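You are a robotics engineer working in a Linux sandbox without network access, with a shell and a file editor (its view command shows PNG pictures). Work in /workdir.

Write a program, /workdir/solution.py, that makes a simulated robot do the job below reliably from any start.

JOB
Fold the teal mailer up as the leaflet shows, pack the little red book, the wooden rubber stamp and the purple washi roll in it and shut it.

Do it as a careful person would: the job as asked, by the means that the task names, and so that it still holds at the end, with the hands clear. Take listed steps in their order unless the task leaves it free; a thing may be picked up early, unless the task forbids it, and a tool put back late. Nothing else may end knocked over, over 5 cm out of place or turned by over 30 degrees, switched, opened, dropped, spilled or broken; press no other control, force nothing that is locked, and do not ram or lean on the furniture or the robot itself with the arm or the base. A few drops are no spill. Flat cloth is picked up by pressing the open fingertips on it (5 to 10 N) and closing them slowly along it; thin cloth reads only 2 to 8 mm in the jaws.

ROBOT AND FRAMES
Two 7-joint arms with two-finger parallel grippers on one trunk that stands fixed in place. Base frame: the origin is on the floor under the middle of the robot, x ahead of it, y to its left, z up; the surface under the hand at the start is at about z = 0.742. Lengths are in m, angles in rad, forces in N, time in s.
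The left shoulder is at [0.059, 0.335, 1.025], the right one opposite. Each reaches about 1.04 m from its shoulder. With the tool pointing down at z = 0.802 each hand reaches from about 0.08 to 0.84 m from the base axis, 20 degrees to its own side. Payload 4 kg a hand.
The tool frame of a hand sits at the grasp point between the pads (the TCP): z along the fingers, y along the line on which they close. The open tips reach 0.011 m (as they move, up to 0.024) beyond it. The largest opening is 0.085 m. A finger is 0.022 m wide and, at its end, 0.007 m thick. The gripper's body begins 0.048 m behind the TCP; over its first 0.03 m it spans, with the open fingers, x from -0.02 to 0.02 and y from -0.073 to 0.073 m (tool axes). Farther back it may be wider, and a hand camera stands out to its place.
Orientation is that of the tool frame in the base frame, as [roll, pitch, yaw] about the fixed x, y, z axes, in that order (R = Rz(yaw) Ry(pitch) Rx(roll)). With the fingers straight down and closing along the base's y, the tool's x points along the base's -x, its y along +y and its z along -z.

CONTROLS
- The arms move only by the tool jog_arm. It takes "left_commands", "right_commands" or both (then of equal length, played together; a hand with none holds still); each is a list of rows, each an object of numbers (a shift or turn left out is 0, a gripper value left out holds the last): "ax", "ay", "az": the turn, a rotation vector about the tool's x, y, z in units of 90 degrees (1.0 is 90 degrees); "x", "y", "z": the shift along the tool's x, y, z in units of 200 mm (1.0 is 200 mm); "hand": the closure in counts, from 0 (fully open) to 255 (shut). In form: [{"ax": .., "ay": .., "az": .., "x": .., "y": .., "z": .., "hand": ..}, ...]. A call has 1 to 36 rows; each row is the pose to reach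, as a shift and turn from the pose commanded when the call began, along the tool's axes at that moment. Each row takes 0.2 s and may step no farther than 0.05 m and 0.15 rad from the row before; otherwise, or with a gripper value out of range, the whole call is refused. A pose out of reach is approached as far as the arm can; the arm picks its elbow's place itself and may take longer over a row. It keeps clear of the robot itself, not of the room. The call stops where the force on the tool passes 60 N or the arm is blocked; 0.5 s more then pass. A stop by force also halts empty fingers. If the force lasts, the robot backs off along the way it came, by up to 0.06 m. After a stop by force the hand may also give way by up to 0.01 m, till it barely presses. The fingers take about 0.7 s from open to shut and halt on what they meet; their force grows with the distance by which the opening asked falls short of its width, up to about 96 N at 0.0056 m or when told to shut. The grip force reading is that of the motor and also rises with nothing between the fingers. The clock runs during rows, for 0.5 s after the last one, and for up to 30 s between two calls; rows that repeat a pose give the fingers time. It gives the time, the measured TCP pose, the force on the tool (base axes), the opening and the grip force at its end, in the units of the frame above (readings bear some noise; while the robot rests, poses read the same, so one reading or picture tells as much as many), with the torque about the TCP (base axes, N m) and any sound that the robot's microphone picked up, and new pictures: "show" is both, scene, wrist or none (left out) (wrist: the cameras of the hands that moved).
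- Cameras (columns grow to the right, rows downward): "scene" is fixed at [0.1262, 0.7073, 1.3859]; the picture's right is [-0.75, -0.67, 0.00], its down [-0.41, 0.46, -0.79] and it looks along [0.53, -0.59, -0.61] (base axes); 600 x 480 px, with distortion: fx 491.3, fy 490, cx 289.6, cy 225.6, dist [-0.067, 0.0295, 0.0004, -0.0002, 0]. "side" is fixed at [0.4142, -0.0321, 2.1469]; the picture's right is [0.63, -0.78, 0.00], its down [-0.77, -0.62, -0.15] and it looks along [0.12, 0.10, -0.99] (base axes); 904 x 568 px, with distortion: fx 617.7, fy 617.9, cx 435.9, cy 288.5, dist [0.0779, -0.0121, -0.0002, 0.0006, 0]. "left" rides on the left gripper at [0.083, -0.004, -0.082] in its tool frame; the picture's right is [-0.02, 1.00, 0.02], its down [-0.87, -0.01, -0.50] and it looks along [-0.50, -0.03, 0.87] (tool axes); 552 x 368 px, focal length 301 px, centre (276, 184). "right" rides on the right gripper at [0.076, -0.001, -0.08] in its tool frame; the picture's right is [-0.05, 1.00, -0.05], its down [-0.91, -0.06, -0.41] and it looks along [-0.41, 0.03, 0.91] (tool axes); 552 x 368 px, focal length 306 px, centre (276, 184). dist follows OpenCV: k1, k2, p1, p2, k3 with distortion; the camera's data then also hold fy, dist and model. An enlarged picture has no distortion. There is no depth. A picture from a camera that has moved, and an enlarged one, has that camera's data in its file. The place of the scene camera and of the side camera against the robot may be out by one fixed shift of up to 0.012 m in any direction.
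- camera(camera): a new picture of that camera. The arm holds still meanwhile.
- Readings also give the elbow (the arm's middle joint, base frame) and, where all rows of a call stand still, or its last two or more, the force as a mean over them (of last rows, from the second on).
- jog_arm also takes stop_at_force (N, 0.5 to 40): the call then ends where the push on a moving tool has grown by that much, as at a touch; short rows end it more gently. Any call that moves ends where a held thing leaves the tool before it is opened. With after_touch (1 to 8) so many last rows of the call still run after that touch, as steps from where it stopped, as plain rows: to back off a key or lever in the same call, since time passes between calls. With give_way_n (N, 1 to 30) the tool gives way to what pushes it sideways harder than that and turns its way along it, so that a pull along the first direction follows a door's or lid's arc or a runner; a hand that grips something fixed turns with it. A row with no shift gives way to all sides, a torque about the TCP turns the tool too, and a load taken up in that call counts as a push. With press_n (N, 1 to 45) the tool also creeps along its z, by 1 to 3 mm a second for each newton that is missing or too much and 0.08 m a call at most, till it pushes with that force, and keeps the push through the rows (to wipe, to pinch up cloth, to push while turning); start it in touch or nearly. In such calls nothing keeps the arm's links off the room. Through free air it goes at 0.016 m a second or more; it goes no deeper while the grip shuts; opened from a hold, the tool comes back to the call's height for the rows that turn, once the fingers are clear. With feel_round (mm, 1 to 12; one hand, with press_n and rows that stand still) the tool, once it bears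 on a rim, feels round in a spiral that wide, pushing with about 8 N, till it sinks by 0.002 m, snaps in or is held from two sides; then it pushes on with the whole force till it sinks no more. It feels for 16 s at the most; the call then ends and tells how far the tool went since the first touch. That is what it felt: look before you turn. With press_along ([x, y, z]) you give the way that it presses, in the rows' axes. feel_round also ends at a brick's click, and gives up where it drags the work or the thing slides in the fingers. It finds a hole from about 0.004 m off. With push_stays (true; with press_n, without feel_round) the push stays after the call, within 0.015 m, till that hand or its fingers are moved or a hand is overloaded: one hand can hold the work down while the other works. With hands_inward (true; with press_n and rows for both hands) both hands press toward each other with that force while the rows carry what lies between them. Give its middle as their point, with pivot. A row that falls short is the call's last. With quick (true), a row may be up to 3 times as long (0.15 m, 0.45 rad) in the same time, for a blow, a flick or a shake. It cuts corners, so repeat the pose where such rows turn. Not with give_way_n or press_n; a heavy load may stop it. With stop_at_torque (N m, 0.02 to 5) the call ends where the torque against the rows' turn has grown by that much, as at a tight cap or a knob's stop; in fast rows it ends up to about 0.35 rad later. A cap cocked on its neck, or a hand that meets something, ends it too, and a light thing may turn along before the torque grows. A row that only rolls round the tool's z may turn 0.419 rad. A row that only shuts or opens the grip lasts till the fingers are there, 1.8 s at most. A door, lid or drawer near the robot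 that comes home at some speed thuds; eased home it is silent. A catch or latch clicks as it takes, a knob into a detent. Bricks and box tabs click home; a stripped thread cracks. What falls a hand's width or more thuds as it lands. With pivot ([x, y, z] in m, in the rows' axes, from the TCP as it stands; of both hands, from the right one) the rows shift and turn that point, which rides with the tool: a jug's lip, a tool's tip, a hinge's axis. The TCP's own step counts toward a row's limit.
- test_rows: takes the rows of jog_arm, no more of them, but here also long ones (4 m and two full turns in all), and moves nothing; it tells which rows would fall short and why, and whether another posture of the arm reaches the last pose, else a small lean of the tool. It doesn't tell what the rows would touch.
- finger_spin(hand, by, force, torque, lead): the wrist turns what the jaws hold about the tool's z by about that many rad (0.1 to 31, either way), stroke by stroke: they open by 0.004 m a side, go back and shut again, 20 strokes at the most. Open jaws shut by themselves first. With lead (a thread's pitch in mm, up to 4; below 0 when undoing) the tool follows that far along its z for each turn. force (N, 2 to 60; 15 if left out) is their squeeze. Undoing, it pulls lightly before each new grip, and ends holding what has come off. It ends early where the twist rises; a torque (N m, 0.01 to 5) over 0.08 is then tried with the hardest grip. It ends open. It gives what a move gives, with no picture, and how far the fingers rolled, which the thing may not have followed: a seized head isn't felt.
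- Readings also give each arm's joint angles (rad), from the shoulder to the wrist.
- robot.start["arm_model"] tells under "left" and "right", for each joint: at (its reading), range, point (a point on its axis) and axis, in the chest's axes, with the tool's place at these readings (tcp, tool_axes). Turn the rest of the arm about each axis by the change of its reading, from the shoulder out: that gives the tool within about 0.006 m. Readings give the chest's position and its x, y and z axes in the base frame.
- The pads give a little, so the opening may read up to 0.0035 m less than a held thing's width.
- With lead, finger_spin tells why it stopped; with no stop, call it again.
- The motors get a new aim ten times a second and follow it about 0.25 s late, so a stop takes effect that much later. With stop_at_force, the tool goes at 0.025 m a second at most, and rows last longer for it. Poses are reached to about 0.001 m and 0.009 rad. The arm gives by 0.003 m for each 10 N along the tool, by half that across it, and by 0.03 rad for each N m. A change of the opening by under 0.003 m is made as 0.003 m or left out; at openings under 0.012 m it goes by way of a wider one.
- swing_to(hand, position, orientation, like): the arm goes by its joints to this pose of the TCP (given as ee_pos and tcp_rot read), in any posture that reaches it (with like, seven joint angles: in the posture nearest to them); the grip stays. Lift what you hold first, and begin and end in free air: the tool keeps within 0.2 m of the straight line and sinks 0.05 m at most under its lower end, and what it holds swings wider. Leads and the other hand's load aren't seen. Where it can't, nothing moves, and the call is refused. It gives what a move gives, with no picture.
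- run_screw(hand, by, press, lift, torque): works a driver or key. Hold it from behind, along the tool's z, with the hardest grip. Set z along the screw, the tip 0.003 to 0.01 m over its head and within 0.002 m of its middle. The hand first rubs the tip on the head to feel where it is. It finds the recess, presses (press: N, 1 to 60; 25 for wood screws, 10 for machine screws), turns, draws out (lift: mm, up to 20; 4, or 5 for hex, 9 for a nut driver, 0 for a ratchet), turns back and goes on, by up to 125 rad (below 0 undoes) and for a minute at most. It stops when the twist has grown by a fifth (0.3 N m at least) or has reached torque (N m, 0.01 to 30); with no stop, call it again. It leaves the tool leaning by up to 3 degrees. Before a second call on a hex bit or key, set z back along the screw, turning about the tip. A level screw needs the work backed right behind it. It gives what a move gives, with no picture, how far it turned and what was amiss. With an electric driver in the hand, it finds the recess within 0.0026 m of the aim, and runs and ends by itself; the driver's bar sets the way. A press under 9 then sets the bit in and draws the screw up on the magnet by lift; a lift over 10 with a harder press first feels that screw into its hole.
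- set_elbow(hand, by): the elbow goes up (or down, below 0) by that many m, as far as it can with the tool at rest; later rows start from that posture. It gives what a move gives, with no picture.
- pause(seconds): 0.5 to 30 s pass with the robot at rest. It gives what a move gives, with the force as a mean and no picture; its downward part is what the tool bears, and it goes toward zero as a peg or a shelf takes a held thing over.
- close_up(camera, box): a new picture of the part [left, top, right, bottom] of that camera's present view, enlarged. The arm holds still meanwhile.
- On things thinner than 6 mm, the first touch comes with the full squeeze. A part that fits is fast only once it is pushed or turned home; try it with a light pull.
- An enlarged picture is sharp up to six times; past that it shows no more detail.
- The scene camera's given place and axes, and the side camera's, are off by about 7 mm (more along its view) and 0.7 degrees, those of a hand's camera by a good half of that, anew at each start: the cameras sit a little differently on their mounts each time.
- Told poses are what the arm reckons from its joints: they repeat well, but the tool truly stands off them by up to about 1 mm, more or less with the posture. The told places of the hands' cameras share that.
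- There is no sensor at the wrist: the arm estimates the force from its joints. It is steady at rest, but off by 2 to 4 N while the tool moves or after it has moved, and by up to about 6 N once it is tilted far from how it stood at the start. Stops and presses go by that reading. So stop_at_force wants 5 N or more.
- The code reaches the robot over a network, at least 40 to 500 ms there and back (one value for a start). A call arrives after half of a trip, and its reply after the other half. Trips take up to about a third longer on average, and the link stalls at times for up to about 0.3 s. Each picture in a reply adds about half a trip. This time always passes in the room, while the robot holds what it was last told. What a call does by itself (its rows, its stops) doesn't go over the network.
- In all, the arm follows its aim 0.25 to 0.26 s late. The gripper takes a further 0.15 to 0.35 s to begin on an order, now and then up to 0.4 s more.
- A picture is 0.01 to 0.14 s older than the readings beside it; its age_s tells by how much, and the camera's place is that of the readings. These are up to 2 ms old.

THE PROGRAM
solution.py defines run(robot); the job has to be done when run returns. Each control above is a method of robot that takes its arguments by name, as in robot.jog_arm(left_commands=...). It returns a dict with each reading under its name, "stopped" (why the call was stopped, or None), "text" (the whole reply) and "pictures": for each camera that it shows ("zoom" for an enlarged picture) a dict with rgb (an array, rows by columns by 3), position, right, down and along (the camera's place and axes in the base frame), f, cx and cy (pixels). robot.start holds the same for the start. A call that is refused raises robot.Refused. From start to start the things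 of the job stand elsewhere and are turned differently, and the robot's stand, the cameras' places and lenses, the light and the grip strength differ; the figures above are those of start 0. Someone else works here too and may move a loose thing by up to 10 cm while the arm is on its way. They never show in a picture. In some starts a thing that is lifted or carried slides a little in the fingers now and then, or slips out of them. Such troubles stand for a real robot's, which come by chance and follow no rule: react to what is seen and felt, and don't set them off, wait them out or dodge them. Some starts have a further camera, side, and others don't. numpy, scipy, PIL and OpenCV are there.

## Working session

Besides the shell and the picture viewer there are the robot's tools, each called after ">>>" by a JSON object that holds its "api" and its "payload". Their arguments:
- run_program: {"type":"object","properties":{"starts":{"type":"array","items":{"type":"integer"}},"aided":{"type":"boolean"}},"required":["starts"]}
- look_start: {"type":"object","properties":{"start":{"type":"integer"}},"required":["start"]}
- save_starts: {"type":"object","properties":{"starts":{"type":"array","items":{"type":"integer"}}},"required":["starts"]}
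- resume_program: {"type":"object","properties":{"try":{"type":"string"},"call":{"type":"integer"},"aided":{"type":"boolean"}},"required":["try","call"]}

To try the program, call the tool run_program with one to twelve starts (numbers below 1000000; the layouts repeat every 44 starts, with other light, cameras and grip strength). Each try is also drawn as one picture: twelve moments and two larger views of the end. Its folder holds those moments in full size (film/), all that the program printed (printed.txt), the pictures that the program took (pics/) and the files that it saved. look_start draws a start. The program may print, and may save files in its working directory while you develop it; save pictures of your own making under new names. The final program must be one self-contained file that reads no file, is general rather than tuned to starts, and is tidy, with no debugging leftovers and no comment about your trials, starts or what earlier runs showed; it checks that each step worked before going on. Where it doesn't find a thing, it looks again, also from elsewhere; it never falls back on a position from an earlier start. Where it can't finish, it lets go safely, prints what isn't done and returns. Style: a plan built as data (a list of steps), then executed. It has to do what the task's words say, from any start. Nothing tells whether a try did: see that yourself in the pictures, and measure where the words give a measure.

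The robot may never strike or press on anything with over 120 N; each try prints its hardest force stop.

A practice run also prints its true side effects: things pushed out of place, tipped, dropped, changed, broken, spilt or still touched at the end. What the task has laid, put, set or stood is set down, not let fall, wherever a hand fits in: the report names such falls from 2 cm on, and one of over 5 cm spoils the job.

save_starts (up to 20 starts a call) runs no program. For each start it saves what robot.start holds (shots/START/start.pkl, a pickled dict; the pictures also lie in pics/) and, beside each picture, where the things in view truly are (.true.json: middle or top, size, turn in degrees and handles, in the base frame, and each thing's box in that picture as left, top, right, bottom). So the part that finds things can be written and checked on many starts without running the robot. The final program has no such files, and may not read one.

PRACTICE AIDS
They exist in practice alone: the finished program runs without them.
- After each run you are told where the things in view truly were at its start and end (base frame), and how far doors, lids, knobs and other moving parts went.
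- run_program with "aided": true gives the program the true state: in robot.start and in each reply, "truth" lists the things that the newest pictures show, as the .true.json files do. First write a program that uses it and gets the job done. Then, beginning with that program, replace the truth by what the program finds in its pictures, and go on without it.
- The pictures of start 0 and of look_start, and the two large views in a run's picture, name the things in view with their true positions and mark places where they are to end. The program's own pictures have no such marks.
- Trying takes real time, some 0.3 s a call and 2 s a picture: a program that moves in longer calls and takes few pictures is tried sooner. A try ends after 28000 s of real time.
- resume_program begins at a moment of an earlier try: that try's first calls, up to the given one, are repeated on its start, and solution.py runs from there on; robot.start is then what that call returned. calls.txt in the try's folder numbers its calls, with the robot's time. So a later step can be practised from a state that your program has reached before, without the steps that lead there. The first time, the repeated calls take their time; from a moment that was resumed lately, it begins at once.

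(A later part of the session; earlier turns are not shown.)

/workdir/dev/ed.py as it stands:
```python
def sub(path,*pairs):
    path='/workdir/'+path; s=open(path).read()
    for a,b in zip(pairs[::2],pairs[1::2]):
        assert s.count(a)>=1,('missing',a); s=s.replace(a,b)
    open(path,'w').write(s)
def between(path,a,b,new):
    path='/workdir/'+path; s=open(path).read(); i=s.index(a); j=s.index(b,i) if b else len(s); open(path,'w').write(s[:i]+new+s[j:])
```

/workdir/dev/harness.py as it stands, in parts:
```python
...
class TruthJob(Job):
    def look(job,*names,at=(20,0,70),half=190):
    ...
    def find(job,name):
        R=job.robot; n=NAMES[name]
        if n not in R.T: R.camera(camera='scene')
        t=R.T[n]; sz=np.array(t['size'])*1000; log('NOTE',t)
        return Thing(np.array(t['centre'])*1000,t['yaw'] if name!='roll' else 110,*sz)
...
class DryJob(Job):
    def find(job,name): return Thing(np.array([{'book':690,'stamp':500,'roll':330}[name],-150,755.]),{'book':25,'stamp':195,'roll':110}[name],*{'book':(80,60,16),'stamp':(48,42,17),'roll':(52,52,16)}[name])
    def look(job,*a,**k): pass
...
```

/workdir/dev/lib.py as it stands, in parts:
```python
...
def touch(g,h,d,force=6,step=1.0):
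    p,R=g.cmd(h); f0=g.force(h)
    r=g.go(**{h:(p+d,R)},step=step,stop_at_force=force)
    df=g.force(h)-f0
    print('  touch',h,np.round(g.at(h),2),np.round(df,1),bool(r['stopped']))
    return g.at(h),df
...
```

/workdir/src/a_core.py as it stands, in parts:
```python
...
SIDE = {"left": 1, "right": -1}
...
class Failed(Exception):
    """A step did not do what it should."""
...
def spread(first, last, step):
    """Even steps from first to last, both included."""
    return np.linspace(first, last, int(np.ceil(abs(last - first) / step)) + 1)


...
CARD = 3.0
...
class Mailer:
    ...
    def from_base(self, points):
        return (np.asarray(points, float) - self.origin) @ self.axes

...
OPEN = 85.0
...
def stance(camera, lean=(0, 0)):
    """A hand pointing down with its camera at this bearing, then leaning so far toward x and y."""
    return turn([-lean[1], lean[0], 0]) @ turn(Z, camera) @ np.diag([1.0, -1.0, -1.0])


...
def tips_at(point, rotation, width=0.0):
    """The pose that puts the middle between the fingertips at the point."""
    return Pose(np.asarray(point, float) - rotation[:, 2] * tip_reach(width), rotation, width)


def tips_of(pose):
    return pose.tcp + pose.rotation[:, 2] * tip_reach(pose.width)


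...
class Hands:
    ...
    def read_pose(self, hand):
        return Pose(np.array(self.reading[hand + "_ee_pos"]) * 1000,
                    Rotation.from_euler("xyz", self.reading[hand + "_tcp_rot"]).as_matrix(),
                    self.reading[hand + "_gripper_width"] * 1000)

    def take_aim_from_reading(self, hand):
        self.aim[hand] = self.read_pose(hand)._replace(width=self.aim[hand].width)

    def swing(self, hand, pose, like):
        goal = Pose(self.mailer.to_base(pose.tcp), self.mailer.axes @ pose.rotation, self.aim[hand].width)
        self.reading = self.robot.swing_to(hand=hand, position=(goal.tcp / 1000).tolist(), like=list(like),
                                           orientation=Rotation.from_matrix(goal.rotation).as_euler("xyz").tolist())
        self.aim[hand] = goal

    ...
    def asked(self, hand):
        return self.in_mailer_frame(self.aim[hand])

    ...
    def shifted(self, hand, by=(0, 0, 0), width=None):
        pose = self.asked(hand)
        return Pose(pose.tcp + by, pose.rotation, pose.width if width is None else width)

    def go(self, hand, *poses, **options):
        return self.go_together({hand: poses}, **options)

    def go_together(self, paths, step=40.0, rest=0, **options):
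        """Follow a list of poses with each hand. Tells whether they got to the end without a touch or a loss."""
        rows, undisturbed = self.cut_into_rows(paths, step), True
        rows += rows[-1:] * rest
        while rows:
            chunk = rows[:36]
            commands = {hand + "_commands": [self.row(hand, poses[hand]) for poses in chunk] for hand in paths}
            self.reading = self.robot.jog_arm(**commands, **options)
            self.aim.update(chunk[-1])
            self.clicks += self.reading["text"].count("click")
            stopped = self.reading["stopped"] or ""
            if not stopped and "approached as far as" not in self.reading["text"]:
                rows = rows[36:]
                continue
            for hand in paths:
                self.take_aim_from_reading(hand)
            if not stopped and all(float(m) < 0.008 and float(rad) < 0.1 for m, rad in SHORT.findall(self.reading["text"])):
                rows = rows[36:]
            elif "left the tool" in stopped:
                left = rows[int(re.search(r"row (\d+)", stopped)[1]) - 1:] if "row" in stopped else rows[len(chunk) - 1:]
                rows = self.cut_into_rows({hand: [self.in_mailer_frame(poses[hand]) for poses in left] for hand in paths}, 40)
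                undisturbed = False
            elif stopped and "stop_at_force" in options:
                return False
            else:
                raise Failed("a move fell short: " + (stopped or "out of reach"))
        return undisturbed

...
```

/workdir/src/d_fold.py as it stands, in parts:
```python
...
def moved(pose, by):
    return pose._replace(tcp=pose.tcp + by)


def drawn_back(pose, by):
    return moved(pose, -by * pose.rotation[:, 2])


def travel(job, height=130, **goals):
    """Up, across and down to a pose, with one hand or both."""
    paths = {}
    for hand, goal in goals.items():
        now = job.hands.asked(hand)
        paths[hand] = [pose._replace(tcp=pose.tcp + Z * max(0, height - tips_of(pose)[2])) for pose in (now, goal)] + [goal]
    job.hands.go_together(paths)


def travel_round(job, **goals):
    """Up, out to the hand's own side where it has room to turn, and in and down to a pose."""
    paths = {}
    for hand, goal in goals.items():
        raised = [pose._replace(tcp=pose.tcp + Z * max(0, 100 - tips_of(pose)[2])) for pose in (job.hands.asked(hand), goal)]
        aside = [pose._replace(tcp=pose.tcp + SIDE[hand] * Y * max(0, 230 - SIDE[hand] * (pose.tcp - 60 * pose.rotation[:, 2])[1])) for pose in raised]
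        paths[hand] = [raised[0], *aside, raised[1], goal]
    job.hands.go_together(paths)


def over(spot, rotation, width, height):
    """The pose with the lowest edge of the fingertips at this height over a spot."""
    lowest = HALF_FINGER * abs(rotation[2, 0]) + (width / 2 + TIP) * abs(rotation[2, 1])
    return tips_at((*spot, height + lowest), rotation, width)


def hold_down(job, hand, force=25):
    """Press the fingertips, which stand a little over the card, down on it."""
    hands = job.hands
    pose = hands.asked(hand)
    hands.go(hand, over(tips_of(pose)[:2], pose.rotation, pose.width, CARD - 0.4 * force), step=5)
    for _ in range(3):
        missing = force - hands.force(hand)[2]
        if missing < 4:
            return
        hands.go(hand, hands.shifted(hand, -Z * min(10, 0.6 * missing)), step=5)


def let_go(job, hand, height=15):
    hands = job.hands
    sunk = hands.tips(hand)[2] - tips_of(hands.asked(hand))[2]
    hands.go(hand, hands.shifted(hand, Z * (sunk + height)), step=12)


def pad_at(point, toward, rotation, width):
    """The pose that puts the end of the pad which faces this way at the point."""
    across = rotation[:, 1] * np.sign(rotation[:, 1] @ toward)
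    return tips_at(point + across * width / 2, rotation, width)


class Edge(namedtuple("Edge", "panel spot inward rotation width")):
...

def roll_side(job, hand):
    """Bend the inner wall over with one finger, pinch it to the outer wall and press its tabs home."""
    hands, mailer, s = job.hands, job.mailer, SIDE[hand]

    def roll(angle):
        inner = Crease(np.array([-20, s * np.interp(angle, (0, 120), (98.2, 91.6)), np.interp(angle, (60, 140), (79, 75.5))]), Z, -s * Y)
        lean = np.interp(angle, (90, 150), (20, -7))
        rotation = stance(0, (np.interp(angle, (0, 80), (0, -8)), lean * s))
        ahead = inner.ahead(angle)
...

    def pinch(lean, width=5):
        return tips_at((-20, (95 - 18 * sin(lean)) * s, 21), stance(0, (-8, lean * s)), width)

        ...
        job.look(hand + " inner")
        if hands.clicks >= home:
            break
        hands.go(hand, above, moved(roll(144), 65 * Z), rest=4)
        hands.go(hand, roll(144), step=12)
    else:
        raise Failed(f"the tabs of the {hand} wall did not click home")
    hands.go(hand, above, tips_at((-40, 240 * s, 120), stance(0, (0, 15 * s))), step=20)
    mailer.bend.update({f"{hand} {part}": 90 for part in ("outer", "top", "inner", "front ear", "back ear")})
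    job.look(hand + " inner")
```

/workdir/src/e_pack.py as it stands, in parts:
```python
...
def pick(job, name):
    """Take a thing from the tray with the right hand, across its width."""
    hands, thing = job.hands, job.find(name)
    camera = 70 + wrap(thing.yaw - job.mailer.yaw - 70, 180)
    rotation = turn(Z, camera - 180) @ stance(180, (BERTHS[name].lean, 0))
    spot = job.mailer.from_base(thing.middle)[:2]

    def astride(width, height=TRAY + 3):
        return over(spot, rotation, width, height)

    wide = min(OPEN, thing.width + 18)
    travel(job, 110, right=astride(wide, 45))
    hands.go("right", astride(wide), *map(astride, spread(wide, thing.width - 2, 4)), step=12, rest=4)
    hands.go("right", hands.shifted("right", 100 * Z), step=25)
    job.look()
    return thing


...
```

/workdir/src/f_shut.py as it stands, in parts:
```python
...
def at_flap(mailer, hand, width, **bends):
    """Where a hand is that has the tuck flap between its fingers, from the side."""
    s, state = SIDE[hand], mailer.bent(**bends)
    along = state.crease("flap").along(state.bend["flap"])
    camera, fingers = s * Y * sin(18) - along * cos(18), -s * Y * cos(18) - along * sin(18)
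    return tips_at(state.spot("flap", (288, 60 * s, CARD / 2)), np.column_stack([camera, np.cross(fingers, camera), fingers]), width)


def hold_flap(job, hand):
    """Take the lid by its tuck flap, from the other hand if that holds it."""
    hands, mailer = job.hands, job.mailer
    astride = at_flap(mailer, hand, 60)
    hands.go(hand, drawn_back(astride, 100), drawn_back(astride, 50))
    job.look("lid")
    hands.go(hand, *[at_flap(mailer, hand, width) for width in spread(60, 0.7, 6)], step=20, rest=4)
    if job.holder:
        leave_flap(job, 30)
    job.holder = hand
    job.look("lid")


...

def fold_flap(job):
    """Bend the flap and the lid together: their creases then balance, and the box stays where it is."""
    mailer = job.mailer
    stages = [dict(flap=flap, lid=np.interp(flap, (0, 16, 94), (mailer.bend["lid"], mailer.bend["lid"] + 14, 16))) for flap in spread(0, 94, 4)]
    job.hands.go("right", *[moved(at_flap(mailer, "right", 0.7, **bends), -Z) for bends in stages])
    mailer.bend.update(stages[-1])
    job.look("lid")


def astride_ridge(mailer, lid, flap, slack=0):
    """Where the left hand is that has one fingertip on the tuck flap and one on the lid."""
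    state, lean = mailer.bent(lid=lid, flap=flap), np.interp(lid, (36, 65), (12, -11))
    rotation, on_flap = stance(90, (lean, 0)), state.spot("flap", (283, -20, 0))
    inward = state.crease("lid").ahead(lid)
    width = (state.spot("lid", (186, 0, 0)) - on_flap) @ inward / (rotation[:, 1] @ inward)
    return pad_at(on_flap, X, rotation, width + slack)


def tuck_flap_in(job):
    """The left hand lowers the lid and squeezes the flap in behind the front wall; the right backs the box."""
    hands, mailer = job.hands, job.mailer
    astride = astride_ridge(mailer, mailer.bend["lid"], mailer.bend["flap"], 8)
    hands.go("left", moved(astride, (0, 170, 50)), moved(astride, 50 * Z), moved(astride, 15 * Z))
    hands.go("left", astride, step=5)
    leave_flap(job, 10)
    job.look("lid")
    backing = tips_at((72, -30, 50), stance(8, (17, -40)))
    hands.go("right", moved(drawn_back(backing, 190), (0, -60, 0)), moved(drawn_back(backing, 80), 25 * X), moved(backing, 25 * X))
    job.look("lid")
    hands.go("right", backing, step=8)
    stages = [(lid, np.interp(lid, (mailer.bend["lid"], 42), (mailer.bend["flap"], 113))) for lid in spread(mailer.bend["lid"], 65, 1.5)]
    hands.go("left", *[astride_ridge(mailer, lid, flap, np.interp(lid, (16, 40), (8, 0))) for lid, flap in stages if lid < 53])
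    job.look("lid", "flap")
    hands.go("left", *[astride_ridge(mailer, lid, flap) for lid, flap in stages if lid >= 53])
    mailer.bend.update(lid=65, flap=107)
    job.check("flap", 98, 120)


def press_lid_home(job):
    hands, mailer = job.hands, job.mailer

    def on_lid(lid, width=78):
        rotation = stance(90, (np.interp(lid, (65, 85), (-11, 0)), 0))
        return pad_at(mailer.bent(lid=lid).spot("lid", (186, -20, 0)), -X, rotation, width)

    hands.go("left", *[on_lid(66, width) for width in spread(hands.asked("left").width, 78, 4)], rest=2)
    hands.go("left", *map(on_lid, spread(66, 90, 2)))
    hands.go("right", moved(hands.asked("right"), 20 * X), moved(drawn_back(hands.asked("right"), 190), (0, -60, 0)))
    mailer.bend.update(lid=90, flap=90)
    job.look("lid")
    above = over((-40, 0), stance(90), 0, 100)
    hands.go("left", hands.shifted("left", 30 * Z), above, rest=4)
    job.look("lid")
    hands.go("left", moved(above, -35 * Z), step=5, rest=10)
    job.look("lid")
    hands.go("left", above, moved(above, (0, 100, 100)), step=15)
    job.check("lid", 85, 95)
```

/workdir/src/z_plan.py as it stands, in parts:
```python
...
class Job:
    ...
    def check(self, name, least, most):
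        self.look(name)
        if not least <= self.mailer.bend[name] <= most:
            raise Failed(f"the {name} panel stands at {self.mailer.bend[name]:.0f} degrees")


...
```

```bash
cd /workdir && for s in 17 10 2 0; do dev/s 30 $s 12 | sed 's/lF([^)]*)//; s/roll_side//; s/ [rl][fb]e=[0-9]*//g' | head -20 | grep -vE "w0.0$|File|^ +[a-zA-Z^~]|Trace"; done; for s in 17 0; do dev/s 30 $s 15 | sed 's/rF([^)]*)//; s/roll_side//; s/ [rl][fb]e=[0-9]*//g'; done
```

```text
# 030_start17
== 12 roll the right inner wall in
170 325s   R(-19.7 -77.9 29.6) e(0.5 0.4 0.1) F(-2 2 1) w50.0
171 330s   R(-19.6 -95.8 22.2) e(0.4 0.8 1.3) F(-2 0 2) w12.1 g27
   ! heard: click, click
174 LOOK(1.1 0.2 0.1) z1 tilt 1 ro=90 rt=80 ri=100
175 334s   R(-19.7 -95.2 20.1) e(0.3 -0.2 -0.8) F(-2 3 -3) w9.2 g49
178 LOOK(0.6 -0.1 0.0) rt=79 ri=102
179 338s   R(-19.2 -95.2 21.0) e(0.9 -0.2 -0.1) F(-1 1 0) w35.3
184 LOOK(-0.9 -0.2 -0.3) rt=92 ri=88
188 LOOK(-0.9 -0.3 0.2) 
# 030_start10
== 12 roll the right inner wall in
177 332s   R(-20.7 -78.1 28.8) e(-0.6 0.1 -0.5) F(-2 1 1) w48.8
178 336s   R(-19.1 -96.1 22.0) e(0.8 0.8 1.0) F(-2 0 4) w13.1 g16
181 LOOK(0.1 0.6 0.1) ro=90 rt=71 ri=109
182 340s   R(-20.0 -95.9 22.1) e(-0.2 -0.8 1.2) F(-1 0 6) w9.2 g29
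185 LOOK(-0.4 -0.9 -0.2) rt=64 ri=116
186 344s   R(-20.1 -95.2 20.6) e(-0.1 -0.3 -0.4) F(-1 -1 1) w35.3
191 LOOK(0.3 0.7 0.3) rt=69 ri=110
192 352s   R(-20.5 -78.7 93.5) e(-0.4 -0.4 -0.9) F(0 -1 1) w49.1
193 354s   R(-19.8 -78.3 29.8) e(0.3 -0.2 0.4) F(-1 -1 0) w49.1
194 359s   R(-19.4 -96.0 20.9) e(0.5 0.7 -0.1) F(-1 0 -1) w12.4 g16
197 LOOK(-0.0 -0.1 -0.2) z2 tilt 1 rt=71
198 364s   R(-19.5 -95.3 20.5) e(0.4 -0.2 -0.4) F(-2 -1 -2) w9.2 g29
201 LOOK(-0.1 -0.4 0.1) z1 tilt 0 rt=62 ri=117
202 367s   R(-20.0 -94.8 21.3) e(-0.0 0.2 0.3) F(-1 0 1) w35.3
# 030_start2
== 12 roll the right inner wall in
173 327s   R(-20.4 -77.9 30.5) e(-0.3 0.4 1.2) F(1 0 2) w48.5
174 331s   R(-19.2 -96.2 24.1) e(0.7 0.8 3.1) F(0 1 4) w13.6 g8
177 LOOK(0.4 -0.1 -0.0) ro=90 rt=72 ri=108
178 336s   R(-19.5 -94.8 24.2) e(0.5 0.2 3.3) F(1 1 3) w9.2 g14
181 LOOK(0.0 0.0 0.0) rt=66 ri=114
182 340s   R(-19.5 -94.7 20.7) e(0.4 0.3 -0.3) F(1 1 0) w35.5
187 LOOK(0.1 -0.0 -0.0) rt=69 ri=110
188 348s   R(-20.4 -78.4 94.1) e(-0.2 0.0 -0.3) F(0 1 0) w49.1
189 350s   R(-19.6 -78.5 29.1) e(0.6 -0.1 -0.3) F(0 2 0) w49.1
190 354s   R(-20.0 -96.3 21.0) e(0.0 0.7 0.0) F(1 3 -2) w13.6 g9
193 LOOK(-0.3 0.1 -0.2) z1 tilt 0 
194 359s   R(-20.3 -95.6 20.7) e(-0.4 -0.6 -0.2) F(2 1 -2) w9.2 g12
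197 LOOK(-0.3 -0.8 -0.2) rt=66 ri=114
198 362s   R(-19.8 -95.1 20.8) e(0.2 -0.1 -0.2) F(1 2 -1) w35.5
# 030_start0
== 12 roll the right inner wall in
185 330s   R(-20.6 -77.9 30.8) e(-0.5 0.2 1.1) F(-1 2 0) w50.8
186 334s  R(-20.4 -95.4 22.6) e(-0.4 1.0 1.7) F(-1 -2 0) w11.9 g16 J(0.8 1.0 -0.1 1.1 0.3 1.0 -0.9)
   ! heard: click, click
   ! stopped in row 18 (right hand): the held thing left the tool
187 335s  R(-19.7 -95.2 22.5) e(0.3 1.6 1.5) F(-3 0 3) w12.9 g23
190 LOOK(0.0 0.2 -0.1) z1 tilt 1 ro=90 rt=73 ri=107
191 340s  R(-20.2 -94.4 21.6) e(-0.1 0.9 0.7) F(-3 1 1) w9.1 g59
194 LOOK(0.0 0.0 0.0) rt=61 ri=119
195 343s  R(-19.2 -95.1 21.1) e(0.7 0.4 0.1) F(-2 0 -2) w34.7
   ! heard: click, click
200 LOOK(0.3 1.9 0.7) rt=86 ri=94
204 LOOK(-1.0 -1.8 -0.9) 
# 030_start17
== 15 roll the left inner wall in
206 387s  L(-20.6 78.3 29.8) e(-0.5 0.1 0.5) F(0 -2 2) w48.4
207 393s  L(-21.1 97.3 22.3) e(-1.0 0.7 1.4) F(1 1 1) w12.8 g19 J(0.2 0.6 0.1 2.1 0.2 0.3 -0.5)
   ! stopped in row 18 (left hand): the held thing left the tool
208 394s  L(-20.3 96.9 22.3) e(-0.3 0.1 1.4) F(-1 2 3) w13.1 g32 T(-0.9 0.1 -0.2)
211 LOOK(-0.9 0.7 -0.0) lo=90 lt=77 li=104
212 399s  L(-20.7 95.3 20.6) e(-0.7 0.0 -0.3) F(0 0 1) w9.2 g42
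215 LOOK(-0.7 0.5 0.4) 
216 402s  L(-20.3 95.3 20.1) e(-0.3 -0.2 -1.0) F(1 -1 0) w35.3
217 404s  L(-0.4 92.0 87.7) e(-0.4 -0.9 -0.8) F(0 0 -1) w0.0
218 407s  L(0.2 90.9 77.6) e(0.1 -2.0 11.0) F(-4 2 28) w0.0
   ! heard: click, click
221 LOOK(0.0 0.0 0.0) lt=94 li=86
222 411s  L(-40.3 238.7 121.4) e(-0.3 -1.6 1.5) F(1 -1 -1) w0.0
225 LOOK(0.0 -0.1 -0.1) 
# 030_start0
== 15 roll the left inner wall in
223 390s  L(-19.3 78.8 33.9) e(0.6 0.8 4.5) F(-1 -1 1) w49.3
224 394s  L(-18.9 97.2 24.1) e(0.9 0.8 3.1) F(1 3 -1) w11.9 g17
   ! heard: click, click
227 LOOK(-1.3 1.5 0.2) z2 tilt 1 lo=90 lt=76 li=104
228 399s  L(-18.2 95.5 23.3) e(1.4 0.4 2.3) F(0 1 -5) w9.1 g49
231 LOOK(-0.7 0.6 0.1) z1 tilt 0 lt=66 li=114
232 402s  L(-19.2 95.0 24.9) e(0.7 0.1 3.9) F(-1 0 -0) w34.7
233 404s  L(0.7 93.4 93.0) e(0.5 1.1 4.4) F(-2 1 2) w0.0
234 406s  L(2.6 93.0 78.2) e(2.3 0.7 11.6) F(-2 2 18) w0.0
237 LOOK(2.0 -3.5 -0.6) lo=51 lt=54 li=65
238 410s  L(-39.6 240.8 123.4) e(0.3 0.9 3.4) F(-2 -2 -1) w0.0
242 LOOK(-1.2 1.8 0.5)? lo=90? li=90?
```

```bash
cd /workdir && dev/s 30 17 20 27 | cut -c1-130;  dev/s 30 0 16 24 | grep -E "LOOK|!|=="; dev/s 30 0 25 26 | head -12
```

```text
# 030_start17
== 20 pack the washi roll
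NOTE {'name': 'purple washi roll', 'centre': [0.338, -0.152, 0.75], 'size': [0.045, 0.045, 0.017], 'yaw': 165.0, 'tilt': 0, 'foot_
269 488s travel R(-152.7 -352.7 47.8) e(0.4 -1.1 0.7) F(-1 1 0) w62.8
270 492s pick R(-152.0 -352.9 12.0) e(1.1 -1.3 0.8) F(-2 1 0) w43.2
271 494s pick R(-151.8 -352.4 112.5) e(1.4 -0.8 1.4) F(-2 0 -1) w43.2
274 LOOK(-0.1 0.1 -0.1)  roll(-65 -382 15 -11)
275 500s pack R(27.6 -29.4 20.3) e(-0.4 -0.4 0.2) F(-1 -1 -1) w43.2
276 502s pack R(27.6 -30.0 11.7) e(-0.3 -1.0 2.6) F(-1 0 0) w43.2 J(0.8 1.2 -0.4 0.8 0.6 1.2 2.0)
   ! stopped in row 4 (right hand): the force on the tool changed by as much as was asked
277 505s pack R(27.5 -28.8 13.0) e(0.1 1.0 0.2) F(-1 1 0) w50.4
280 LOOK(-0.0 -0.2 0.2)  book(6 41 11 -2)
281 508s pack R(-15.5 -28.6 114.0) e(-0.3 0.3 0.8) F(-1 0 0) w50.4
284 LOOK(0.1 0.1 -0.1) 
== 21 take hold of the lid
285 513s hold_flap L(118.6 105.2 233.8) e(-0.1 -2.5 -1.2) F(2 1 0) w60.5
288 LOOK(-0.1 -0.1 0.1) 
289 520s hold_flap L(113.3 57.7 219.2) e(0.1 -2.3 -1.1) F(0 0 -1) w2.9 g78
292 LOOK(0.0 0.0 0.0) 
== 22 fold the right wing in
293 529s travel_round R(105.5 -203.1 104.7) e(0.5 1.1 0.7) F(1 -1 1) w59.2
294 532s travel_round R(139.7 -195.2 105.0) e(0.6 1.5 0.7) F(0 -1 1) w65.2
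297 LOOK(-0.2 -0.2 0.3) 
298 541s fold_wing R(73.1 -57.6 130.1) e(-0.0 0.6 1.0) F(0 -3 3) w16.4
299 545s fold_wing R(73.2 -57.7 130.1) e(0.1 0.5 1.0) F(0 -3 3) w16.4
302 LOOK(0.1 1.2 -0.1) rw=158
303 550s fold_wing R(51.5 -177.6 138.2) e(0.7 0.8 0.5) F(1 0 0) w64.4
306 LOOK(0.9 -1.2 0.1) rw=93
== 23 change hands
307 553s hold_flap R(119.5 -106.1 235.2) e(0.2 1.9 0.2) F(1 0 2) w61.6
310 LOOK(0.1 -0.2 0.3) 
311 559s hold_flap R(114.0 -58.7 220.8) e(-0.1 1.2 0.4) F(0 -3 2) w2.9 g78
312 561s leave_flap L(113.8 58.1 219.6) e(0.5 -1.6 -0.9) F(3 0 -1) w30.1
313 563s leave_flap L(125.1 152.7 249.7) e(0.3 -2.0 0.1) F(2 -1 -1) w30.1
316 LOOK(0.0 -0.2 0.1)  stamp(-18 -22 12 0)
== 24 fold the left wing in
317 567s travel_round L(139.2 196.8 104.1) e(0.2 0.1 0.2) F(1 1 0) w64.4
320 LOOK(1.0 0.2 -0.1) 
321 576s fold_wing L(73.4 57.7 127.3) e(0.3 -0.7 -1.6) F(0 1 1) w16.4
322 580s fold_wing L(73.4 57.8 127.3) e(0.3 -0.6 -1.6) F(0 2 1) w16.4
325 LOOK(-0.1 -1.4 0.4) lw=161 book(5 40 11 -2)
326 585s fold_wing L(50.7 177.3 137.5) e(-0.1 -1.2 0.0) F(1 -1 0) w64.4
329 LOOK(0.9 0.9 -0.0) lw=94 stamp(-18 -22 12 0)
== 25 fold the tuck flap in
330 592s fold_flap R(-11.7 -59.7 169.5) e(0.2 0.2 0.0) F(1 -2 4) w2.9 g78
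333 LOOK(14.4 -0.7 0.8) z1 tilt 2 lid=20 flap=87 book(1 40 13 -2) stamp(-24 -22 13 -1)
== 26 tuck the flap in
334 598s tuck_flap_in L(10.9 -20.8 179.0) e(1.3 -1.2 -2.9) F(2 -1 1) w53.3
335 599s tuck_flap_in L(10.7 -21.2 166.5) e(1.1 -1.6 -0.4) F(0 1 7) w53.3
336 602s leave_flap R(-26.7 -58.5 168.2) e(0.2 0.2 -1.2) F(2 -1 2) w10.1
337 604s leave_flap R(-56.4 -153.6 159.3) e(0.7 -0.1 0.4) F(1 -1 2) w10.1
340 LOOK(-0.1 -0.5 -0.5) flap=85 book(1 40 11 -3)
341 610s tuck_flap_in R(97.1 -28.8 50.1) e(0.1 1.2 0.2) F(0 -0 1) w0.0
344 LOOK(-0.0 -0.1 0.1) 
345 613s tuck_flap_in R(71.6 -29.2 50.9) e(-0.5 0.8 0.9) F(0 -1 2) w0.0
346 618s tuck_flap_in L(-14.9 -19.8 107.6) e(0.0 -0.1 -1.9) F(0 1 4) w57.2 g4
349 LOOK(0.9 0.6 0.1) lid=53 flap=112
350 622s tuck_flap_in L(-17.6 -20.3 90.2) e(0.9 -0.6 -0.5) F(-3 1 7) w60.8 g4
353 LOOK(1.0 -0.0 -0.0) lid=66 book(1 41 11 -2) stamp(-24 -22 12 -1)
== 27 press the lid home
354 625s press_lid_home L(-27.2 -19.8 87.9) e(1.9 0.0 -2.5) F(3 1 3) w78.5
355 629s press_lid_home L(-32.6 -20.1 76.4) e(1.9 -0.3 0.8) F(2 0 9) w78.5 g3
356 632s press_lid_home lF(3 -1 9) R(121.4 -209.0 188.8) e(0.7 2.2 0.9) F(1 0 1) w0.0
359 LOOK(-0.0 -0.2 -0.0) lid=87 flap=92
360 635s press_lid_home L(-39.3 -0.1 97.1) e(0.7 -0.5 -2.9) F(2 0 1) w0.0
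363 LOOK(0.1 0.2 0.1) 
364 641s press_lid_home L(-38.4 0.2 71.0) e(1.6 -0.1 6.0) F(-4 2 21) w0.0
367 LOOK(0.0 0.0 0.0) lid=92 flap=88
368 646s press_lid_home L(-39.6 98.1 198.3) e(0.4 -2.3 -1.7) F(0 0 0) w0.0
371 LOOK(0.1 -0.0 -0.1) 
== 16 draw the box to the tray
247 LOOK(1.0 1.1 -0.0) z1 tilt 0 
== 17 let go of the front wall
== 18 pack the book
255 LOOK(-1.0 -0.8 0.1) lbe=95 lo=51 li=65 book(200 -363 115 68)
   ! stopped in row 3 (right hand): the force on the tool changed by as much as was asked
261 LOOK(1.0 0.9 -0.1) lo=49 book(3 11 10 0)
269 LOOK(4.6 -63.2 2.0) lfe=81 lbe=80 lo=26 lt=55 li=58 book(6 70 10 -1)
== 19 pack the stamp
275 LOOK(16.0 -11.5 7.9) lo=28 book(6 70 10 -1) stamp(48 -296 114 -86)
   ! stopped in row 4 (right hand): the force on the tool changed by as much as was asked
281 LOOK(0.0 -0.1 -0.1)  stamp(-24 -25 11 0)
285 LOOK(0.0 0.0 0.0) 
== 20 pack the washi roll
291 LOOK(-0.0 0.1 0.1)  roll(-37 -284 114 -81)
297 LOOK(0.0 -0.1 -0.1)  roll(26 -30 10 0)
301 LOOK(0.0 0.0 0.0) 
== 21 take hold of the lid
305 LOOK(0.0 0.0 0.0) 
309 LOOK(0.0 1.0 -0.2) 
== 22 fold the right wing in
314 LOOK(0.9 -0.2 -0.0) 
319 LOOK(0.0 0.8 -0.1) rw=159 book(6 69 11 -2) stamp(-24 -25 11 -1)
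323 LOOK(0.0 -1.4 0.5) rw=93 book(7 69 10 -2)
== 23 change hands
327 LOOK(1.0 0.2 -0.5) lbe=82 roll(26 -30 10 0)
333 LOOK(0.8 -0.9 0.2)  stamp(-24 -24 11 -1)
== 24 fold the left wing in
337 LOOK(0.4 0.0 -0.0) 
342 LOOK(-1.9 -0.7 0.1) z1 tilt 0 lw=156 book(6 69 10 -2) stamp(-25 -25 12 -1) roll(26 -30 11 -1)
346 LOOK(0.6 0.9 -0.5) lw=91 book(6 70 10 -1) stamp(-25 -24 11 0) roll(27 -30 10 0)
# 030_start0
== 25 fold the tuck flap in
347 587s fold_flap R(-6.8 -61.1 170.2) e(0.0 -1.2 -1.1) F(-1 1 0) w2.8 g90
350 LOOK(210.3 -2.9 -1.1) z113 tilt 80 lid=11 flap=16 lbe=86 lo=30 book(-14 66 95 2) stamp(-16 -26 83 2) roll(-6 -38 132 -59)
== 26 tuck the flap in
351 591s tuck_flap_in L(-11.8 154.9 242.0) e(-49.5 180.1 7.3) F(-1 0 -1) w25.2 J(-0.1 1.1 0.3 0.1 -0.5 2.0 -1.7)
   ! left hand out of reach, approached as far as the arm can: row 7 (row 7: joint 6 at its end (1 is at the shoulder); short by 0.027 m and 0.087 rad)
Traceback (most recent call last):
  File "solution.py", line 997, in run
    log(f'== {i} {PLAN[i].what}'); PLAN[i].action(job,*PLAN[i].arguments)
                                   ~~~~~~~~~~~~~~^^^^^^^^^^^^^^^^^^^^^^^^
  File "solution.py", line 804, in tuck_flap_in
```

```bash
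cd /workdir && grep -rh "the commanded" runs/*/printed.txt runs/*/log.txt 2>/dev/null | sed 's/.*the commanded/the commanded/' | cut -c1-160 | sort | uniq -c | sort -rn | head -4; dev/s 30 0 12 13 | grep -E "^(18[5-7]|19[15]|20[5-9])" | cut -c1-120; dev/s 30 17 15 18 | grep -E "L\(|!" | tail -9 | cut -c1-110
```

```text
      8 the commanded pose now lies on the row's line, as far along as the tool got
      8 the commanded pose is now the measured one
185 330s roll_side lF(-2 -2 12) R(-20.6 -77.9 30.8) e(-0.5 0.2 1.1) F(-1 2 0) w50.8
186 334s roll_side R(-20.4 -95.4 22.6) e(-0.4 1.0 1.7) F(-1 -2 0) w11.9 g16 J(0.8 1.0 -0.1 1.1 0.3 1.0 -0.9)
187 335s roll_side R(-19.7 -95.2 22.5) e(0.3 1.6 1.5) F(-3 0 3) w12.9 g23
191 340s roll_side R(-20.2 -94.4 21.6) e(-0.1 0.9 0.7) F(-3 1 1) w9.1 g59
195 343s roll_side R(-19.2 -95.1 21.1) e(0.7 0.4 0.1) F(-2 0 -2) w34.7
205 358s travel_round R(-58.3 -42.0 43.7) e(1.3 0.3 -1.1) F(-2 1 0) w43.7
206 362s hold_front_wall R(-59.6 -42.0 43.0) e(0.2 0.3 -1.8) F(-3 -3 -1) w3.2 g90 T(2.0 -0.2 0.8)
207 365s hold_front_wall L(-59.4 42.9 45.3) e(0.8 1.0 3.7) F(-1 0 1) w30.1
208 366s hold_front_wall R(-58.7 -41.1 42.7) e(0.9 1.2 1.9) F(-1 3 2) w2.8 g91
208 394s roll_side L(-20.3 96.9 22.3) e(-0.3 0.1 1.4) F(-1 2 3) w13.1 g32 T(-0.9 0.1 -0.2)
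212 399s roll_side L(-20.7 95.3 20.6) e(-0.7 0.0 -0.3) F(0 0 1) w9.2 g42
216 402s roll_side L(-20.3 95.3 20.1) e(-0.3 -0.2 -1.0) F(1 -1 0) w35.3
217 404s roll_side L(-0.4 92.0 87.7) e(-0.4 -0.9 -0.8) F(0 0 -1) w0.0
218 407s roll_side L(0.2 90.9 77.6) e(0.1 -2.0 11.0) F(-4 2 28) w0.0
   ! heard: click, click
222 411s roll_side L(-40.3 238.7 121.4) e(-0.3 -1.6 1.5) F(1 -1 -1) w0.0
245 449s push_book_aside L(0.4 105.2 23.7) e(0.3 -0.1 -1.0) F(1 0 -1) w0.0
248 458s push_book_aside L(0.3 184.9 85.2) e(0.2 -0.4 0.5) F(1 -2 -2) w0.0
```

```bash
cd /workdir
PYTHONPATH=dev python3 - <<'E'
from ed import *
f='src/d_fold.py'
between(f,'''    def pinch(lean, width=5):''','''    mailer.bend.update({f"{hand} {part}": 90''','''    pinch = tips_at((-20, 97 * s, 21), stance(0, (-8, -7 * s)), 10)
    guide = pad_at((-10, 92.5 * s, 19), s * Y, stance(0, (-20, 0)), 13.5)
    home = hands.clicks + 2
    hands.go(hand, *map(roll, spread(10, 90, 8)), *map(roll, spread(94, 144, 4)), step=20)
    for force in (22, 32, 42):
        hands.go(hand, *map(roll, spread(147, 180, 3)), pinch, rest=5)
        job.look(hand + " inner")
        hands.go(hand, pinch._replace(width=guide.width), rest=3)
        hands.go(hand, guide, moved(guide, -12 * Z), step=2)
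        press(job, hand, force)
        job.look(hand + " inner")
        hands.go(hand, guide, guide._replace(width=35), rest=4)
        if hands.clicks >= home:
            break
    else:
        raise Failed(f"the tabs of the {hand} wall did not click home")
    hands.go(hand, hands.shifted(hand, 70 * Z), tips_at((-40, 240 * s, 120), stance(0, (0, 15 * s))), step=25)
''')
between(f,'def hold_down(','def let_go(','''def press(job, hand, force):
    """Lower a hand that is in touch, or nearly, till it bears down with this force."""
    for _ in range(5):
        missing = force - job.hands.force(hand)[2]
        if missing < 4:
            return
        job.hands.go(hand, job.hands.shifted(hand, -Z * min(8, 0.5 * missing)), step=4)


def hold_down(job, hand, force=25):
    """Press the fingertips, which stand a little over the card, down on it."""
    pose = job.hands.asked(hand)
    job.hands.go(hand, over(tips_of(pose)[:2], pose.rotation, pose.width, CARD - 0.4 * force), step=5)
    press(job, hand, force)


''')
sub(f,'''for pose in (now, goal)] + [goal]
    job.hands.go_together(paths)''','''for pose in (now, goal)] + [goal]
    job.hands.go_freely(paths)''','''raised[1], goal]
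    job.hands.go_together(paths)''','''raised[1], goal]
    job.hands.go_freely(paths)''')
sub('src/a_core.py','''    def go_together(self''','''    def go_freely(self, paths):
        """A move that ends in free air, where it shows if the robot has shifted its aim on some earlier touch."""
        self.go_together(paths)
        for hand in paths:
            if np.linalg.norm(self.read_pose(hand).tcp - self.aim[hand].tcp) > 2.0:
                try:
                    self.swing(hand, self.asked(hand), self.reading[hand + "_joint angles"])
                except self.robot.Refused:
                    self.take_aim_from_reading(hand)

    def go_together(self''')
f='src/f_shut.py'
sub(f,'''    hands.go(hand, drawn_back(astride, 100), drawn_back(astride, 50))''','''    hands.go_freely({hand: [drawn_back(astride, 100), drawn_back(astride, 50)]})''')
between(f,'def fold_flap(','def astride_ridge(','''def back_the_box(job, hand, y, z):
    """Set the shut fingers against the back wall, so that the box cannot slide away."""
    s = SIDE[hand]
    backing = tips_at((72, y, z), stance(-8 * s, (17, 40 * s)))
    job.hands.go_freely({hand: [moved(drawn_back(backing, 170), 60 * s * Y), moved(backing, (20, 90 * s, 0)), moved(backing, 20 * X)]})
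    job.look("lid")
    job.hands.go(hand, backing, step=8)


def stop_backing(job, hand):
    s, backing = SIDE[hand], job.hands.asked(hand)
    job.hands.go(hand, moved(backing, 12 * X), moved(backing, (20, 90 * s, 0)), moved(drawn_back(backing, 170), 60 * s * Y))


def fold_flap(job):
    """Bend the flap and the lid together, so that their creases balance."""
    mailer = job.mailer
    back_the_box(job, "left", 65, 35)
    stages = [dict(flap=flap, lid=np.interp(flap, (0, 16, 94), (mailer.bend["lid"], mailer.bend["lid"] + 14, 16))) for flap in spread(0, 94, 4)]
    job.hands.go("right", *[moved(at_flap(mailer, "right", 0.7, **bends), -Z) for bends in stages], rest=5)
    mailer.bend.update(stages[-1])
    job.look("lid")
    stop_backing(job, "left")
    job.check("flap", 75, 105)


''')
between(f,'''    backing = tips_at((72, -30''','''    stages = [(lid, np''','''    back_the_box(job, "right", -30, 50)
''')
sub(f,'''    hands.go("right", moved(hands.asked("right"), 20 * X), moved(drawn_back(hands.asked("right"), 190), (0, -60, 0)))
''','''    stop_backing(job, "right")
''','''    hands.go("left", moved(astride, (0, 170, 50)), moved(astride, 50 * Z), moved(astride, 15 * Z))''','''    hands.go_freely({"left": [moved(astride, (0, 190, 50)), moved(astride, 50 * Z), moved(astride, 15 * Z)]})''')
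sub('src/e_pack.py','''    hands, thing = job.hands, job.find(name)
    camera''','''    hands, thing = job.hands, job.find(name)
    travel(job, 110, right=over(job.mailer.from_base(thing.middle)[:2], stance(70), OPEN, 110))
    job.look()
    thing = job.find(name)
    camera''')
E
dev/b2;  python3 dev/dry.py 470 240 20 12 12 | cut -c1-200 | sed -E 's/ right inner:-?[0-9]+\([^)]*\)//' | sed -n '4,6p;10,14p'; python3 dev/dry.py 470 240 20 25 27 | cut -c1-200 | grep -E "^2|LIMIT|back|HANDS|camera|link|wing"
```

```text
  t=276.9 r n= 4 lid:4(camera@0) right front ear:2(pad1@0) right outer:-6(knuckle1@0) right top:-2(knuckle1@0) right wing:4(camera@0)
  t=279.8 r n=10 right front ear:-2(palm@9) right outer:-7(knuckle1@0) right top:-7(palm@9) right back ear:4(pad-1@3) floor:2(pad-1@8) front:4(inner-1@9)
  t=281.1 r n= 2 floor:-3(pad-1@0) front:3(inner-1@0) right front ear:-4(palm@0) right outer:-5(palm@0) right top:-10(palm@0) right back ear:4(pad-1@1)
  t=288.5 r n=10 right outer:4(pad1@0) right top:4(pad1@0)
time 288.49999999999994
25 fold the tuck flap in
  t=498.8 l n=21 LIMIT (0.01, 'lj6') short 0
  t=500.3 l n= 3 back:0(pad1@2) lid:2(inner1@2) left back ear:3(inner1@2) left outer:3(inner-1@2) left wing:2(inner1@2)
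  t=509.7 l n= 8 LIMIT (0.01, 'lj6') short 0
26 tuck the flap in
  t=514.6 l n=20 LIMIT (0.09, 'lj6') short 0
  t=516.1 l n= 3 HANDS (27, 'pad-1/pad-1') flap:0(pad-1@2)
  t=518.2 r n= 6 HANDS (27, 'pad-1/pad-1') flap:3(pad-1@0) right wing:-1(backing1@0)
  t=520.1 r n= 5 flap:3(pad-1@0) right wing:-1(backing1@0)
  t=525.7 r n= 3 HANDS (28, 'link-1/pad1') back:0(pad-1@2) lid:3(inner1@2)
  t=531.6 l n=25 HANDS (16, 'link1/link-1') flap:-5(pad-1@8) lid:-7(knuckle1@17)
27 press the lid home
  t=549.2 l n=17 lid:-3(pad-1@4) flap:2(backing-1@5)
```

```bash
cd /workdir && PYTHONPATH=dev python3 - <<'E'
from ed import *
f='src/f_shut.py'
sub(f,'def back_the_box(job, hand, y, z):','def back_the_box(job, hand, y, z, lean):','stance(-8 * s, (17, 40 * s))','stance(8, lean)','"left", 65, 35)','"left", 80, 30, (3, 54))','"right", -30, 50)','"right", -30, 50, (17, -40))',
'moved(drawn_back(backing, 170), 60 * s * Y)','moved(backing, (20, 200 * s - backing.tcp[1], 110))','moved(backing, (20, 90 * s, 0))','moved(backing, (20, 140 * s - backing.tcp[1], 0))')
E
dev/b2; python3 dev/dry.py 470 240 20 25 27 | cut -c1-200 | grep -E "^2|LIMIT|back:|ear|camera|wing"; P="470 320 20" dev/d4 16 25
```

```text
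25 fold the tuck flap in
  t=499.5 l n= 3 back:-1(pad-1@2) lid:4(link1@2) left back ear:0(pad-1@2) left outer:-1(pad-1@2) left wing:4(link1@2)
26 tuck the flap in
  t=517.0 r n= 6 HANDS (27, 'pad-1/pad-1') flap:3(pad-1@0) right wing:-1(backing1@0)
  t=518.9 r n= 5 flap:3(pad-1@0) right wing:-1(backing1@0)
  t=524.5 r n= 3 HANDS (28, 'link-1/pad1') back:0(pad-1@2) lid:3(inner1@2)
27 press the lid home
-- 470 320 20
18   t=374.2 l n= 9 HANDS (26, 'pad1/knuckle1')
21   t=436.3 l n=14 LIMIT (0.14, 'lj6') short 0
23   t=476.9 l n= 5 LIMIT (0.14, 'lj6') short 0
24   t=479.4 l n= 8 LIMIT (0.15, 'lj6') short 0
```

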